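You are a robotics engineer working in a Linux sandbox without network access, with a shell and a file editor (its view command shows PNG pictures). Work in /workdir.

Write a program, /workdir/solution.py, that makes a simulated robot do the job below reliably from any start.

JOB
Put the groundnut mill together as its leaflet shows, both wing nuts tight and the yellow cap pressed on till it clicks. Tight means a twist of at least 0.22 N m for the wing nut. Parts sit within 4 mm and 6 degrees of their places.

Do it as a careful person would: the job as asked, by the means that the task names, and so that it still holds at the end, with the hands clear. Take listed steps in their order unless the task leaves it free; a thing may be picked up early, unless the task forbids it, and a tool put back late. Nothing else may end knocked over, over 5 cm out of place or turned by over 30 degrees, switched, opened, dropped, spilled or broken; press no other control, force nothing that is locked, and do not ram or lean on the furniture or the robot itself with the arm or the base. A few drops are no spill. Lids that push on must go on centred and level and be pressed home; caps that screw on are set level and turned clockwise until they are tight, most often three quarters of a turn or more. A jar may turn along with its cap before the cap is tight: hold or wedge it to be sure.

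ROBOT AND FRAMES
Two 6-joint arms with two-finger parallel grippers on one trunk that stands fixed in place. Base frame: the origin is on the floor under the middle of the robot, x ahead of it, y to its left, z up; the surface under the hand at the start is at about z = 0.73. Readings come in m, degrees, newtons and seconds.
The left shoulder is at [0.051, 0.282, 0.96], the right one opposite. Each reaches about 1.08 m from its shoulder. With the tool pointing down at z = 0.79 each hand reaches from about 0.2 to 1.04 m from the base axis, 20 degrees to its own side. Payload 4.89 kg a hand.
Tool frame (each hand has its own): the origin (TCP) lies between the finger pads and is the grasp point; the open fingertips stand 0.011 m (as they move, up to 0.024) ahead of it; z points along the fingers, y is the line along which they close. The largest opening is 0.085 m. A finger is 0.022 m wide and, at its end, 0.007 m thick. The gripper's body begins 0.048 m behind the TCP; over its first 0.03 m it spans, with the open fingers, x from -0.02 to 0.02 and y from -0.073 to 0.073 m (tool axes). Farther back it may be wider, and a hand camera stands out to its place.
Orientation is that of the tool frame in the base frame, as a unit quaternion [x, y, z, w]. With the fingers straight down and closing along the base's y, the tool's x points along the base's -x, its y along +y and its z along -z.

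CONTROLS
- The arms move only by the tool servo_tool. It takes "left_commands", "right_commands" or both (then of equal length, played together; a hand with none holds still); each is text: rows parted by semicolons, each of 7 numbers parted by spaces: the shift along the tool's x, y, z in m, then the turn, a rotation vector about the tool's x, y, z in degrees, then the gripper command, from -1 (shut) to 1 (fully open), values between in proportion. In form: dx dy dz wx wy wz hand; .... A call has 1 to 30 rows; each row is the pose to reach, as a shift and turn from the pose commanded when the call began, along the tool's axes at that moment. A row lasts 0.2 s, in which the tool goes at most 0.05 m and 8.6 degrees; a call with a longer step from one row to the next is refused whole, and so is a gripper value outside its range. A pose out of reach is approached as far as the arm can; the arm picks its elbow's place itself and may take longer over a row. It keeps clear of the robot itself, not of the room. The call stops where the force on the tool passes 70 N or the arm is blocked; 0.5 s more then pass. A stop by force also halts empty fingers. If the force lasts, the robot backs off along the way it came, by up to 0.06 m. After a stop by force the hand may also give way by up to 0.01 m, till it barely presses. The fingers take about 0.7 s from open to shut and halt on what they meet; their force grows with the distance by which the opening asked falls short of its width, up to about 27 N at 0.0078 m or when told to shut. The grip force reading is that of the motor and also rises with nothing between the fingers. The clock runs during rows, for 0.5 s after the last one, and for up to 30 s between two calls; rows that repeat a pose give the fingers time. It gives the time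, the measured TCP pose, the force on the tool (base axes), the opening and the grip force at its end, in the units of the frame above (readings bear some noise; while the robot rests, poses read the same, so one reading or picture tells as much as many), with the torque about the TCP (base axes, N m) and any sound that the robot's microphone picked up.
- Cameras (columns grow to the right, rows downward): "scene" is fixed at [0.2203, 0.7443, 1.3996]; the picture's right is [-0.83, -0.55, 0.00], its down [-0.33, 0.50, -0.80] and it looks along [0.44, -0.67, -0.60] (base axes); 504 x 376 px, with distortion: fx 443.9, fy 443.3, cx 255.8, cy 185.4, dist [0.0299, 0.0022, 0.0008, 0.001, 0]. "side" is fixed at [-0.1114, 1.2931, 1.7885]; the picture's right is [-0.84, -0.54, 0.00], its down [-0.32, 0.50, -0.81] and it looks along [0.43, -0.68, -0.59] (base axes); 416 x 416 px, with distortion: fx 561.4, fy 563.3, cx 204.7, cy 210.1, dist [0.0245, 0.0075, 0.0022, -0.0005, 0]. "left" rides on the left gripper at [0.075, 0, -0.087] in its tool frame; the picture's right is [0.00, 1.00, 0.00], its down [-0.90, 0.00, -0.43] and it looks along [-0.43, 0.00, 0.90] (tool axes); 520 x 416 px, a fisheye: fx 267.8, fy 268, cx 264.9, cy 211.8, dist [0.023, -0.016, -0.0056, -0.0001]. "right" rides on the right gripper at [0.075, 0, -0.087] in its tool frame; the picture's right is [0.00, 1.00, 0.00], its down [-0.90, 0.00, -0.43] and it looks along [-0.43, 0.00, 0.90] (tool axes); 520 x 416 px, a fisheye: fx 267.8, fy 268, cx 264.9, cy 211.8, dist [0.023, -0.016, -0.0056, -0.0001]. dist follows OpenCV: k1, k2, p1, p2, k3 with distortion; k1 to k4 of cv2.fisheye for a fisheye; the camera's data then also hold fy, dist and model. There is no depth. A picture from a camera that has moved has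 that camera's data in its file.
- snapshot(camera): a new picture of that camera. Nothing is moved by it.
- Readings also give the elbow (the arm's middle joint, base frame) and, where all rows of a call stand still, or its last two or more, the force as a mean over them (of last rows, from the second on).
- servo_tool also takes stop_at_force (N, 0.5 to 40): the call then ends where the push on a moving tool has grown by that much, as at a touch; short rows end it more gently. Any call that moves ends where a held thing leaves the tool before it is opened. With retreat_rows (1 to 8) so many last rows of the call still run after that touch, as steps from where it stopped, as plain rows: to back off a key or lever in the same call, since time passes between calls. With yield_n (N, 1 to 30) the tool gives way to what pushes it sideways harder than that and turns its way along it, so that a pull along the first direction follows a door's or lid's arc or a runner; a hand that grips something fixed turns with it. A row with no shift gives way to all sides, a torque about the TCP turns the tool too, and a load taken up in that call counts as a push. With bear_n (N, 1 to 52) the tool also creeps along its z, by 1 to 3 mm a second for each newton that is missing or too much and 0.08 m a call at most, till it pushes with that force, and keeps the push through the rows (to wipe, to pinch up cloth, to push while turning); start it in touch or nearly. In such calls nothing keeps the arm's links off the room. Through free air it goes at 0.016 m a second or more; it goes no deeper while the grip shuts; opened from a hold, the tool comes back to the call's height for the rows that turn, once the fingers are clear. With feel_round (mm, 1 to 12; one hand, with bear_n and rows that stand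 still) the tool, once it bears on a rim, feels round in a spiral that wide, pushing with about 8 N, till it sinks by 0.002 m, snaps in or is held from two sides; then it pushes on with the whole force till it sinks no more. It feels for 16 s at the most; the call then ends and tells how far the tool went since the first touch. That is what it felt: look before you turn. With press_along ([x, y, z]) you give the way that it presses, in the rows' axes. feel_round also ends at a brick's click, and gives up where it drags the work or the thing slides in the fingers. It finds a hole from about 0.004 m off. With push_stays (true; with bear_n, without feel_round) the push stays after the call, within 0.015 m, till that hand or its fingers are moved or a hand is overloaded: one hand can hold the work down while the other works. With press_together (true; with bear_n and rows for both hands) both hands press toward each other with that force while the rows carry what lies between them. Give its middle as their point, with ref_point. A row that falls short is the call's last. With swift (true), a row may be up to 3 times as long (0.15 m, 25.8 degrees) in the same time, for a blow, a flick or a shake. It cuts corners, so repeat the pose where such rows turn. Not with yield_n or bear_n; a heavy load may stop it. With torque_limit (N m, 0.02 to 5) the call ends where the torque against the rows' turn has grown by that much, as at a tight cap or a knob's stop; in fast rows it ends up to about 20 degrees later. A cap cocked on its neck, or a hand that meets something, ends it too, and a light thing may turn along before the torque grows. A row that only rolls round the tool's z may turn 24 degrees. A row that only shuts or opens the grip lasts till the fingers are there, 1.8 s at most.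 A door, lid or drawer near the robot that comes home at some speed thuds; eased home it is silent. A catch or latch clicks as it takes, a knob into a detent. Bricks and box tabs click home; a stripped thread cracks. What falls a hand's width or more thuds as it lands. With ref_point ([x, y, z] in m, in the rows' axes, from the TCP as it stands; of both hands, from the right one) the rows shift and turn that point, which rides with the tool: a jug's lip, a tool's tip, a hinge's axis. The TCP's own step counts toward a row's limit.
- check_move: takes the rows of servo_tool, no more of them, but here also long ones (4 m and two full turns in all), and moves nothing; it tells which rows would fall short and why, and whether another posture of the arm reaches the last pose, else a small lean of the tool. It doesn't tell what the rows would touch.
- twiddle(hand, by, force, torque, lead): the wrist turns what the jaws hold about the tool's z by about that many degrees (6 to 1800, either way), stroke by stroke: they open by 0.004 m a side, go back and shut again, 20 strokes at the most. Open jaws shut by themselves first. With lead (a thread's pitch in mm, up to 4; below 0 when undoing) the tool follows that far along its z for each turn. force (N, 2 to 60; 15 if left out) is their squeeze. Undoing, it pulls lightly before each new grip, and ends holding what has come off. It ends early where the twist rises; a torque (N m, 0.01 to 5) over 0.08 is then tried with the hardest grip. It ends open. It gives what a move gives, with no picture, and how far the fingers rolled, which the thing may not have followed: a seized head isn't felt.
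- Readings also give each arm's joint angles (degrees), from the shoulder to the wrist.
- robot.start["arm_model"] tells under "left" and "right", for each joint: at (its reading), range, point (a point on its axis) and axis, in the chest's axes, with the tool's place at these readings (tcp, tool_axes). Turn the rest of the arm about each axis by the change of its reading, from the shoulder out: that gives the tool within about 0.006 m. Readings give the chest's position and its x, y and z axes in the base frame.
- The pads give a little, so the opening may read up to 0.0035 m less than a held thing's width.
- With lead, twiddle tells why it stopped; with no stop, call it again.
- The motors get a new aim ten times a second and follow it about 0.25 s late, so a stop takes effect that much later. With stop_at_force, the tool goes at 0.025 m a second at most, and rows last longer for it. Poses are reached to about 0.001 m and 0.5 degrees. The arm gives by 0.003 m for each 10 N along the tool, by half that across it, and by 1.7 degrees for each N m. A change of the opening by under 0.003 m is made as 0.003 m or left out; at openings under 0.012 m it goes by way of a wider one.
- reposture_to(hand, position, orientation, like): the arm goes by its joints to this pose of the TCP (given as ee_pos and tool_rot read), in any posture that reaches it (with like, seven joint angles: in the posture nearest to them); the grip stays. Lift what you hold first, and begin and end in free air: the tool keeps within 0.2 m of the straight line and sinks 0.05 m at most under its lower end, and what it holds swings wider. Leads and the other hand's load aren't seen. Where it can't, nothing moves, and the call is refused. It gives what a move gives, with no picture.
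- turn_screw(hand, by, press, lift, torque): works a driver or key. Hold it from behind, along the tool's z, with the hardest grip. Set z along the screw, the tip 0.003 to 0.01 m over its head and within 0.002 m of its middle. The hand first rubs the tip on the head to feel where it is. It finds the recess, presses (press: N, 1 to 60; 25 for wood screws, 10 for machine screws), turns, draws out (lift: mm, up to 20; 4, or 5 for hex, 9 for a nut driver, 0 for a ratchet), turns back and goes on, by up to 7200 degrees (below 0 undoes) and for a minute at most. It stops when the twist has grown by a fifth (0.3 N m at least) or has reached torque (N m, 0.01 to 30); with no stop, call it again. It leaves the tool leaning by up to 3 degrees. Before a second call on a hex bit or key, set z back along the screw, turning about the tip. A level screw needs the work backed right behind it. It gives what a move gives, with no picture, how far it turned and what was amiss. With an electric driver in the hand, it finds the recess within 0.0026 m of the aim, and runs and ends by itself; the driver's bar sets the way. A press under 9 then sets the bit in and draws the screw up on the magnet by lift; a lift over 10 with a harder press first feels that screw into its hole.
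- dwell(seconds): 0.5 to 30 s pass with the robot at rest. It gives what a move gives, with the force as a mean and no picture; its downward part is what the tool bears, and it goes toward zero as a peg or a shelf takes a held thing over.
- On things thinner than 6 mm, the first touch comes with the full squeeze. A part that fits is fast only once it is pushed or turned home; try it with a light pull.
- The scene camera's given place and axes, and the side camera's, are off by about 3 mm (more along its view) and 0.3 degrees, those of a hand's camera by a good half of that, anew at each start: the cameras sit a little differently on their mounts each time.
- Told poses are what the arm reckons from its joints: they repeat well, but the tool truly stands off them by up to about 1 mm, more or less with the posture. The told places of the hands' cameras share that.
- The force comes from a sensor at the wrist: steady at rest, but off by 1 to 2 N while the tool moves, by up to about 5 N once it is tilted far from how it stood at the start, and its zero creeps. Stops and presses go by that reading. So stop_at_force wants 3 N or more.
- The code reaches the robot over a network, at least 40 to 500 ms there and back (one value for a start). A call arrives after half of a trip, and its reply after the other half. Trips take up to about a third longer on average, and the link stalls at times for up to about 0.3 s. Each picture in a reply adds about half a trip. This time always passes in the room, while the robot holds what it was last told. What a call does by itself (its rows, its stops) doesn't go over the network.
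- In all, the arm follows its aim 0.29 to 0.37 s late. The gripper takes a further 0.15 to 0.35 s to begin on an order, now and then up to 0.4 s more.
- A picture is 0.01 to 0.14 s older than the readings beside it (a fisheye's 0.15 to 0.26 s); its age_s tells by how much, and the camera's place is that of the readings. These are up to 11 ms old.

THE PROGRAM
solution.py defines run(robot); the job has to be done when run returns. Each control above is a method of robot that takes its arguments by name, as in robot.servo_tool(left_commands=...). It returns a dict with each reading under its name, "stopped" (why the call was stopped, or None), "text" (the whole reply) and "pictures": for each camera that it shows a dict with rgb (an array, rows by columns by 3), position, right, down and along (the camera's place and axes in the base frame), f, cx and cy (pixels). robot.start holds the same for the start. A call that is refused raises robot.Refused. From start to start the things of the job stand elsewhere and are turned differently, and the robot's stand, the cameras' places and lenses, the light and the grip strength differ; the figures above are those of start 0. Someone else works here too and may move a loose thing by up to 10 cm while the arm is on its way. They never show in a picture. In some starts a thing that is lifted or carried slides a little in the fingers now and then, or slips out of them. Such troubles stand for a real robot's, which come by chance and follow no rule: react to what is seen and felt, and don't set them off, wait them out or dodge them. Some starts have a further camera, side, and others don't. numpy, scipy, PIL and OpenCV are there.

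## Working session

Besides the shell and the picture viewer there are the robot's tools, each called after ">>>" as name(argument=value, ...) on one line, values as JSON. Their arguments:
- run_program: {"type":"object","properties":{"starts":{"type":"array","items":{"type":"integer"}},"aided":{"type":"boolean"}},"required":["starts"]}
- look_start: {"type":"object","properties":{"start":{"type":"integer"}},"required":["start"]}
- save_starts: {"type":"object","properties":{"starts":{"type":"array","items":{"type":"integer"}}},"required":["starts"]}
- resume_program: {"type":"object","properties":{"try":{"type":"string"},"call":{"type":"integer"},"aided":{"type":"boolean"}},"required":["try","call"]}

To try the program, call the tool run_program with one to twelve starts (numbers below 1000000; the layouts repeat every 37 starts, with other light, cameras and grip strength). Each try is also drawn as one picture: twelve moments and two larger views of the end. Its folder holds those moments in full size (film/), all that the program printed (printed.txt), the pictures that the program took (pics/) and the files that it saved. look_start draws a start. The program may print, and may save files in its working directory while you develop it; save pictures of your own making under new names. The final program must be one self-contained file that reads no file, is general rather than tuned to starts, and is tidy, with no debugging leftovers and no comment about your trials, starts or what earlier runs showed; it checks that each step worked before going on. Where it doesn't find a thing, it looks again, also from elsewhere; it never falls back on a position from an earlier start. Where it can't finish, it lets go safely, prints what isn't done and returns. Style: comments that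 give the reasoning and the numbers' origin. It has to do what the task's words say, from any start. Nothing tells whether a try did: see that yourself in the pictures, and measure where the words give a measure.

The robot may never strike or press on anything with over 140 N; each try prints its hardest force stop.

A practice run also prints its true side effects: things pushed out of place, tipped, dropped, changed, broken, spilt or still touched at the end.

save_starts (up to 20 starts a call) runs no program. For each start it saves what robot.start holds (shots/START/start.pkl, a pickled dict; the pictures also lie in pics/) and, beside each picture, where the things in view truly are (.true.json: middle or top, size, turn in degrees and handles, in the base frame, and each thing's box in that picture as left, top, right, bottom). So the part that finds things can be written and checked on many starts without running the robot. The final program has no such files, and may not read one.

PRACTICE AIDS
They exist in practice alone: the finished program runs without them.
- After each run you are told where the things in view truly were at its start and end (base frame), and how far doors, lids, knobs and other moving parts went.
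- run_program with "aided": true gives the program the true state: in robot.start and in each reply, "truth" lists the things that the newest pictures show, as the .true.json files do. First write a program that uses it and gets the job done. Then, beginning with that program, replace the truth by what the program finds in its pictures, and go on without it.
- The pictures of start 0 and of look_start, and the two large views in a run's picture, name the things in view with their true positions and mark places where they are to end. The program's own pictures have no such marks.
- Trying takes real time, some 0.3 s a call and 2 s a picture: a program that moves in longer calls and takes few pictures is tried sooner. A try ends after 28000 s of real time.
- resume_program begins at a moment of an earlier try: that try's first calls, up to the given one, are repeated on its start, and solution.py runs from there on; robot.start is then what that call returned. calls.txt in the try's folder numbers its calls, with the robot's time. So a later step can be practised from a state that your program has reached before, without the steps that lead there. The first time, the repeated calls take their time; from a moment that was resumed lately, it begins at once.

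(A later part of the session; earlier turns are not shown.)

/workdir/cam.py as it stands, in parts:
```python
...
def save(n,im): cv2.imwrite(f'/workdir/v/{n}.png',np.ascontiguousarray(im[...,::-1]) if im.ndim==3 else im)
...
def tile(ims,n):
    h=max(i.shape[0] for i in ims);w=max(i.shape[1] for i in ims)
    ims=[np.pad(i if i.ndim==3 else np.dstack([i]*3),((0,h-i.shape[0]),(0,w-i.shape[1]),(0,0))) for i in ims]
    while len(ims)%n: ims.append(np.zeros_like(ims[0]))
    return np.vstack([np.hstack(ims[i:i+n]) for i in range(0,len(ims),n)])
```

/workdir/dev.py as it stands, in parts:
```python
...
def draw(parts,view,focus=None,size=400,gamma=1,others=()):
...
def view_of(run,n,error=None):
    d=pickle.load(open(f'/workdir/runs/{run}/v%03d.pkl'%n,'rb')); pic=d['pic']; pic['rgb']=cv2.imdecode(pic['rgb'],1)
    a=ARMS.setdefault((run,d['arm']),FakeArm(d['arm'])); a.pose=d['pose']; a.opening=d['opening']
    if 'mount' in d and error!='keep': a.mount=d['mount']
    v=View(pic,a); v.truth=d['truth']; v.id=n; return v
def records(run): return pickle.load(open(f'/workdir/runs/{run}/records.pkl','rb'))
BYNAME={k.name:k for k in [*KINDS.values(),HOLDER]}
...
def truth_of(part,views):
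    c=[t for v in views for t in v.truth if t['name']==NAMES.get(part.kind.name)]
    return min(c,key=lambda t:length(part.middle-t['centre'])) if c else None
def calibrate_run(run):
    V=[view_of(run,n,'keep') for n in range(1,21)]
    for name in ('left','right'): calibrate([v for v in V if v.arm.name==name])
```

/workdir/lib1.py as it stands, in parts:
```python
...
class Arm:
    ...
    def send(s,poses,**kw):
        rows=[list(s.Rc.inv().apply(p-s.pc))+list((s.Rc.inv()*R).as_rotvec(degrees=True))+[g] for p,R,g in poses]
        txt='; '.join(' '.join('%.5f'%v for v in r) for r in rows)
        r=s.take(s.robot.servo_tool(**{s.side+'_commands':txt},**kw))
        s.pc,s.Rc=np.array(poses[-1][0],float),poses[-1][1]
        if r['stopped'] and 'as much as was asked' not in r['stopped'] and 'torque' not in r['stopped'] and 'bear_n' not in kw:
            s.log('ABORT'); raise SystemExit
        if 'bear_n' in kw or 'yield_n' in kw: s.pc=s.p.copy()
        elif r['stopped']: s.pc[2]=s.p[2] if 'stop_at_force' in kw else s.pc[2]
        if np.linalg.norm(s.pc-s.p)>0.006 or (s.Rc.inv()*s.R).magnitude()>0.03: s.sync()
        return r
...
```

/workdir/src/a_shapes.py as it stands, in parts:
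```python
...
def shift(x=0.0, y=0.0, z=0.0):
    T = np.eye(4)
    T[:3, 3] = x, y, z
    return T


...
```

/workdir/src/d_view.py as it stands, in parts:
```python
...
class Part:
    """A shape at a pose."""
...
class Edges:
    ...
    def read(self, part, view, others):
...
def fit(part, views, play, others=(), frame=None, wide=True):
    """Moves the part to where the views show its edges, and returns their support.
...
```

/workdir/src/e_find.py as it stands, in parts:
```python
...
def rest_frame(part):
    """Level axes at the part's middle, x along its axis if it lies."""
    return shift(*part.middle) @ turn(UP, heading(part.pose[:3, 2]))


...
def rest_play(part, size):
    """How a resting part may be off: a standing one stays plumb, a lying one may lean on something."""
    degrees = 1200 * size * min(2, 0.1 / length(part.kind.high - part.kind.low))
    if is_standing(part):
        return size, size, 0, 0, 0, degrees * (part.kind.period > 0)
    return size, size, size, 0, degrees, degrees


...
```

```bash
cd /workdir && awk '$1>335 && $1<400 || $1>435 && $1<462 || $1>1397 && $1<1437 || $1>1470 && $1<1500' runs/024_start39/log.txt | sed -e 's/ cpu.*//' -e "s/'stop_at_force'/S/" -e 's/  */ /g' | cut -c1-210; grep TARGET runs/024_start39/log.txt | sed -e 's/.*sup/sup/' -e 's/ ERR.*//' | tr '\n' ';'
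```

```text
 335.8 . 172 l 3 [0.6984 0.1692 1.0082] roll 23.3 tilt 0.0 w 0.0248 F [-0.1, -0.8, -0.9] tw -0.01 [] 
 335.8 LOAD worm [0.7035 0.1698 0.9771] sup 0.47 moved [-5.3 -0.6 2.8] rot [ 0. -4.8 0. ] ERR [ 6.5 0.8 -2.9] yaw -0.4 tilt 0/4.6 [49]
 335.8 TARGET base [0.6984 0.1701 0.8235] sup 0.50 moved [-0.1 -0.3 0. ] rot [0. 0. 0.1] ERR [-0.6 -0.9 0.5] yaw 0.2 tilt 0/0.0 [49]
 337.8 . 174 l 5 [0.6962 0.1704 1.0126] roll 22.5 tilt 4.4 w 0.0248 F [-0.6, -0.1, -0.6] tw 0.01 [] 
 339.5 . 175 l 5 [0.695 0.1697 1.0118] roll 22.6 tilt 4.4 w 0.0248 F [-0.7, 0.2, -0.9] tw 0.00 [] 
 341.1 . 176 l 5 [0.6946 0.1707 1.0117] roll 21.9 tilt 4.9 w 0.0248 F [-0.6, -0.3, -0.5] tw 0.01 [] 
 342.8 . 177 l 13 [0.6954 0.1701 1.0013] roll 22.4 tilt 4.9 w 0.0248 F [-0.8, 0.2, 0.7] tw 0.01 [S] ['F']
 342.8 LOWERED foot 0.2199 through 0.177 
 360.1 . 178 l 3 [0.6958 0.1702 0.999 ] roll 22.4 tilt 4.4 w 0.0248 F [-1.6, -0.5, 7.4] tw 0.01 ['bear_n', 'press_along', 'feel_round'] ['the left tool went since the first touch: [0.0, 0.0001, -0.0022]']
 361.1 . 179 l 30 [0.6963 0.1699 0.9988] roll 22.4 tilt 4.3 w 0.0248 F [-0.4, 0.5, -0.5] tw 0.01 [S] ['F']
 361.1 LOWERED foot 0.2174 through 0.177 
 363.0 . 180 l 5 [0.6953 0.1698 1.0015] roll 37.3 tilt 4.5 w 0.0248 F [-0.7, 0.1, -1.1] tw 0.01 [] 
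 366.0 . 181 l 30 [0.696 0.1696 0.9724] roll 37.3 tilt 4.4 w 0.0248 F [-0.4, -0.3, 1.0] tw 0.01 [S] ['F']
 380.2 . 182 l 3 [0.6967 0.1736 0.9641] roll 36.4 tilt 4.6 w 0.0248 F [-0.8, -0.6, -0.6] tw 0.05 ['bear_n', 'press_along', 'feel_round'] ['the left tool went since the first touch: [0.0002, 0.0041, -0.0082]', '
 381.3 . 183 l 20 [0.6967 0.1735 0.9627] roll 36.4 tilt 4.6 w 0.0248 F [-0.5, -0.3, -1.9] tw 0.03 [S] ['F']
 381.3 LOWERED foot 0.1813 through 0.177 
 383.4 . 184 l 7 [0.6967 0.1745 0.967 ] roll 7.3 tilt 4.7 w 0.0248 F [-0.6, -1.0, 1.9] tw -0.01 [] 
 384.6 . 185 l 21 [0.6961 0.1746 0.965 ] roll 7.3 tilt 4.8 w 0.0248 F [-0.3, -1.6, -1.8] tw -0.02 [S] ['F']
 396.1 . 186 l 3 [0.6988 0.1718 0.9041] roll 7.9 tilt 6.2 w 0.0248 F [-0.7, -0.5, 0.3] tw 0.00 ['bear_n', 'press_along', 'feel_round'] ['the left tool went since the first touch: [0.0012, -0.0029, -0.06]', 'sto
 396.1 LOWERED foot 0.1227 through 0.177 
 398.0 . 187 l 4 [0.6988 0.1719 0.9042] roll 7.9 tilt 6.2 w 0.0368 F [-0.7, -0.4, 0.0] tw 0.01 [] 
 399.7 . 188 l 5 [0.6986 0.1719 0.9287] roll 7.9 tilt 6.2 w 0.0368 F [-0.8, -0.2, -0.6] tw 0.02 [] 
 435.3 . 205 l 3 [0.7014 0.1023 0.9939] roll 48.5 tilt 0.6 w 0.0185 F [-0.4, -0.2, -0.3] tw 0.00 [] 
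 435.3 LOAD spacer [0.7027 0.103 0.9572] sup 0.49 moved [-1. -0. -0.7] rot [-0.3 0.5 -0. ] ERR [1.7 1. 0.2] tilt 0/0.8 [54]
 435.3 TARGET base [0.6982 0.1706 0.8235] sup 0.50 moved [-0.3 0.4 0. ] rot [0. 0. 0.1] ERR [-0.8 -0.4 0.5] yaw 0.1 tilt 0/0.0 [54]
 437.2 . 207 l 5 [0.7008 0.1015 0.9941] roll 48.8 tilt 0.7 w 0.0185 F [0.5, -0.5, -0.4] tw 0.00 [] 
 438.9 . 208 l 5 [0.6998 0.1011 0.9938] roll 48.8 tilt 0.1 w 0.0185 F [0.5, -0.4, -0.6] tw 0.01 [] 
 440.6 . 209 l 5 [0.7009 0.1014 0.9935] roll 48.8 tilt 0.7 w 0.0185 F [0.2, -0.9, -0.3] tw 0.00 [] 
 442.3 . 210 l 30 [0.701 0.1017 0.9846] roll 48.7 tilt 0.6 w 0.0185 F [0.5, -0.4, -1.1] tw 0.00 [S] ['F']
 442.3 LOWERED foot 0.1859 through 0.17 
 455.0 . 211 l 3 [0.7022 0.1029 0.9059] roll 48.6 tilt 0.8 w 0.0185 F [5.1, 2.6, 1.7] tw -0.01 ['bear_n', 'press_along', 'feel_round'] 
 458.5 . 212 l 14 [0.7023 0.1027 0.8717] roll 48.7 tilt 0.8 w 0.0185 F [4.6, 2.8, 1.0] tw -0.01 [S] 
 458.5 LOWERED foot 0.073 through 0.17 
 460.8 . 213 l 4 [0.7024 0.1027 0.8717] roll 48.6 tilt 0.8 w 0.0304 F [0.7, -0.2, -0.1] tw 0.00 [] 
1397.1 . 655 l 3 [0.6992 0.1716 0.9934] roll -16.0 tilt 0.3 w 0.0256 F [0.1, 0.0, -1.7] tw 0.01 [] 
1397.1 LOAD crank [0.7165 0.2089 0.992 ] sup 0.41 moved [ 0.6 -0.4 -2.3] rot [-0.2 -2.2 -0.3] ERR [-0.5 -1.1 2. ] yaw 1.1 tilt 0/2.4 [129]
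1397.1 TARGET base [0.6982 0.1708 0.8235] sup 0.48 moved [-0.4 0.4 0. ] rot [ 0. 0. -0.1] ERR [-0.8 -0.2 0.5] yaw -0.2 tilt 0/0.0 [129]
1399.0 . 657 l 5 [0.6994 0.1718 0.9909] roll -15.9 tilt 2.5 w 0.0256 F [0.6, -0.5, -1.8] tw 0.01 [] 
1400.7 . 658 l 5 [0.6988 0.1712 0.9916] roll -15.8 tilt 2.2 w 0.0256 F [0.1, -0.9, -1.9] tw -0.00 [] 
1402.4 . 659 l 5 [0.6996 0.1718 0.9907] roll -16.4 tilt 2.2 w 0.0256 F [-0.4, -0.3, -1.5] tw 0.01 [] 
1404.5 . 660 l 7 [0.6996 0.1716 0.977 ] roll -15.9 tilt 2.2 w 0.0256 F [0.2, -0.1, -1.5] tw 0.00 [S] 
1405.6 . 661 l 11 [0.7001 0.171 0.9759] roll -15.9 tilt 2.2 w 0.0256 F [0.1, -0.2, -1.2] tw 0.00 [S] ['F']
1405.6 LOWERED foot 0.2153 through 0.197 
1413.3 . 662 l 3 [0.7001 0.1711 0.9681] roll -13.2 tilt 2.4 w 0.0256 F [-0.3, -0.7, -0.8] tw -0.03 ['bear_n', 'press_along', 'feel_round'] ['the left tool went since the first touch: [-0.0004, 0.0005, -0.0063]'
1414.5 . 663 l 8 [0.7002 0.171 0.9669] roll -13.3 tilt 2.4 w 0.0256 F [-0.1, -0.7, -2.9] tw -0.00 [S] ['F']
1414.5 LOWERED foot 0.2063 through 0.197 
1416.2 . 664 l 5 [0.6996 0.1718 0.9705] roll 1.3 tilt 2.5 w 0.0256 F [0.2, -0.1, -3.1] tw 0.03 [] 
1417.3 . 665 l 9 [0.7001 0.1719 0.9693] roll 1.3 tilt 2.5 w 0.0256 F [0.0, 0.0, -3.2] tw 0.03 [S] ['F']
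1420.9 . 666 l 3 [0.7006 0.1712 0.9577] roll 1.4 tilt 2.8 w 0.0256 F [0.6, -0.5, 0.2] tw 0.01 ['bear_n', 'press_along', 'feel_round'] ['the left tool went since the first touch: [0.0002, -0.0005, -0.0103]', 'st
1422.0 . 667 l 5 [0.7008 0.1712 0.9577] roll 1.4 tilt 2.8 w 0.0256 F [0.3, -0.4, 0.4] tw 0.01 [S] ['F']
1422.0 LOWERED foot 0.1971 through 0.197 
1424.1 . 668 l 7 [0.7004 0.1708 0.9607] roll -27.9 tilt 2.8 w 0.0256 F [0.1, -0.9, -0.5] tw -0.02 [] 
1425.3 . 669 l 6 [0.7005 0.1708 0.9595] roll -28.1 tilt 2.6 w 0.0256 F [0.1, -0.8, -3.1] tw -0.01 [S] ['F']
1432.5 . 670 l 3 [0.7024 0.1694 0.9574] roll -28.0 tilt 3.3 w 0.0256 F [-2.4, -0.4, 0.9] tw 0.01 ['bear_n', 'press_along', 'feel_round'] ['the left tool went since the first touch: [0.0018, -0.0012, 0.0]', 'sto
1433.7 . 671 l 5 [0.7023 0.1695 0.9574] roll -28.0 tilt 3.2 w 0.0256 F [0.0, -0.9, -0.1] tw 0.01 [S] ['F']
1433.7 LOWERED foot 0.1968 through 0.197 
1435.6 . 672 l 4 [0.7029 0.1687 0.9575] roll -27.9 tilt 3.2 w 0.0380 F [0.2, -0.2, -0.3] tw 0.01 [] 
1472.0 . 689 l 28 [0.6991 0.1716 0.9915] roll -1.5 tilt 0.2 w 0.0220 F [0.0, -0.9, -0.4] tw 0.02 [] 
1473.3 . 690 l 3 [0.6981 0.1726 0.987 ] roll -1.1 tilt 0.2 w 0.0220 F [0.2, -0.2, -0.5] tw 0.01 [] 
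1473.3 LOAD cap [0.699 0.172 0.968] sup 0.56 moved [-1.2 -0.4 1. ] rot [ 0.1 -0.6 0. ] [134]
1473.3 TARGET base [0.6983 0.1708 0.8235] sup 0.48 moved [-0.3 0.2 0. ] rot [0. 0. 0.] ERR [-0.7 -0.2 0.5] yaw -0.1 tilt 0/0.0 [134]
1475.2 . 692 l 5 [0.6974 0.1717 0.9892] roll -1.2 tilt 0.4 w 0.0220 F [-0.1, -0.5, -0.1] tw 0.02 [] 
1476.9 . 693 l 5 [0.6984 0.1722 0.9881] roll -1.2 tilt 0.4 w 0.0220 F [0.2, -0.9, -0.3] tw 0.01 [] 
1478.6 . 694 l 5 [0.6966 0.1726 0.9889] roll -1.5 tilt 0.7 w 0.0220 F [0.0, -0.7, -0.4] tw 0.02 [] 
1480.3 . 695 l 9 [0.6978 0.1718 0.9795] roll -1.4 tilt 0.5 w 0.0220 F [-0.4, -0.8, 1.3] tw 0.01 [S] ['F']
1480.3 LOWERED foot 0.2215 through 0.219 
1485.5 . 696 l 3 [0.7007 0.1712 0.9709] roll -0.9 tilt 0.3 w 0.0220 F [0.2, -0.5, 0.4] tw 0.01 ['bear_n', 'press_along', 'feel_round'] ['the left tool went since the first touch: [0.0028, -0.0004, -0.0085]', 'h
1485.5 LOWERED foot 0.2129 through 0.219 
1487.4 . 697 l 4 [0.7007 0.1713 0.9709] roll -0.9 tilt 0.3 w 0.0341 F [0.3, -0.4, -0.1] tw 0.01 [] 
1489.1 . 698 l 5 [0.7006 0.1713 0.9954] roll -0.9 tilt 0.3 w 0.0341 F [-0.2, -0.5, -0.8] tw 0.02 [] 
1491.0 . 699 l 4 [0.7007 0.1713 0.9954] roll -0.9 tilt 0.3 w 0.0000 F [-0.2, -0.2, -0.8] tw 0.03 [] 
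1492.5 . 700 l 4 [0.7006 0.1713 1.0008] roll -0.9 tilt 0.3 w 0.0000 F [0.1, -0.7, -1.0] tw 0.03 [] 
1494.0 . 701 l 4 [0.6989 0.1717 0.9996] roll -0.9 tilt 0.3 w 0.0000 F [-0.3, -0.7, -0.5] tw 0.02 [] 
1495.2 . 702 l 3 [0.6978 0.1718 0.9938] roll -0.9 tilt 0.4 w 0.0000 F [0.4, -0.6, -0.5] tw 0.01 [] 
1497.0 . 703 l 8 [0.698 0.1718 0.986 ] roll -1.0 tilt 0.4 w 0.0000 F [-0.2, -0.7, 0.9] tw 0.01 [S] ['F']
1499.7 . 704 l 10 [0.6985 0.1715 0.9857] roll -0.9 tilt 0.6 w 0.0000 F [-2.3, -1.0, 23.4] tw 0.00 ['bear_n', 'press_along'] 
1499.7 PRESSED clicked False top 0.2318 
sup 0.43 moved [0.1 0.1 0. ] rot [ 0.  0. -0.];sup 0.51 moved [-0.1  0.   0. ] rot [0.  0.  0.2];sup 0.47 moved [-0.2 -0.4  0. ] rot [ 0.   0.  -0.2];sup 0.45 moved [ 0.2 -1.   0. ] rot [0.  0.  0.2];sup 0.50 moved [-0.1 -0.3  0. ] rot [0.  0.  0.1];sup 0.50 moved [-0.3  0.4  0. ] rot [0.  0.  0.1];sup 0.46 moved [-0.3 -0.4  0. ] rot [0.  0.  0.3];sup 0.40 moved [0.2 0.8 0. ] rot [0. 0. 0.];sup 0.47 moved [-1.1  1.6  0. ] rot [ 0.   0.  -0.3];sup 0.44 moved [-0.4  0.7  0. ] rot [0.  0.  0.2];sup 0.43 moved [-0.6 -0.5  0. ] rot [0. 0. 0.];sup 0.39 moved [-0.   0.1  0. ] rot [0.  0.  0.1];sup 0.42 moved [-0.4 -0.5  0. ] rot [0. 0. 0.];sup 0.47 moved [-0.4  0.1  0. ] rot [0.  0.  0.1];sup 0.48 moved [-0.4  0.4  0. ] rot [ 0.   0.  -0.1];sup 0.48 moved [-0.3  0.2  0. ] rot [0. 0. 0.];
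```

```bash
cd /workdir && cat > t_m.py <<'E'
exec(open('/workdir/dev.py').read())
run='024_start39'; calibrate_run(run); ims=[]
for r in records(run):
    if r['tag'] in ('hover','gripped','seated') and r['part'][0] in ('worm',):
        for n in r['views'][:1]:
            v=view_of(run,n,'keep'); p=Part(BYNAME[r['part'][0]],r['part'][1]); t=truth_of(p,[v]); p.pose=shift(*t['centre']-p.middle)@p.pose
            ims.append(draw([p],v,size=320,gamma=0.8))
for r in records(run):
    if r['tag'] in ('gripped',) and r['part'][0] in ('pan','burr','plate','bridge','crank','spacer','bush','wing nut','cap','spindle','hopper') and len(ims)<16:
        v=view_of(run,r['views'][0],'keep'); p=Part(BYNAME[r['part'][0]],r['part'][1]); fit(p,[v],rest_play(p,0.001),(),rest_frame(p))
        if p.kind.name not in ims.__dict__ if 0 else p.kind.name not in globals().setdefault('seen',set()): ims.append(draw([p],v,size=320,gamma=0.8)); seen.add(p.kind.name)
save('a',tile(ims,4))
E
python3 t_m.py
```

```text
(no output)
```

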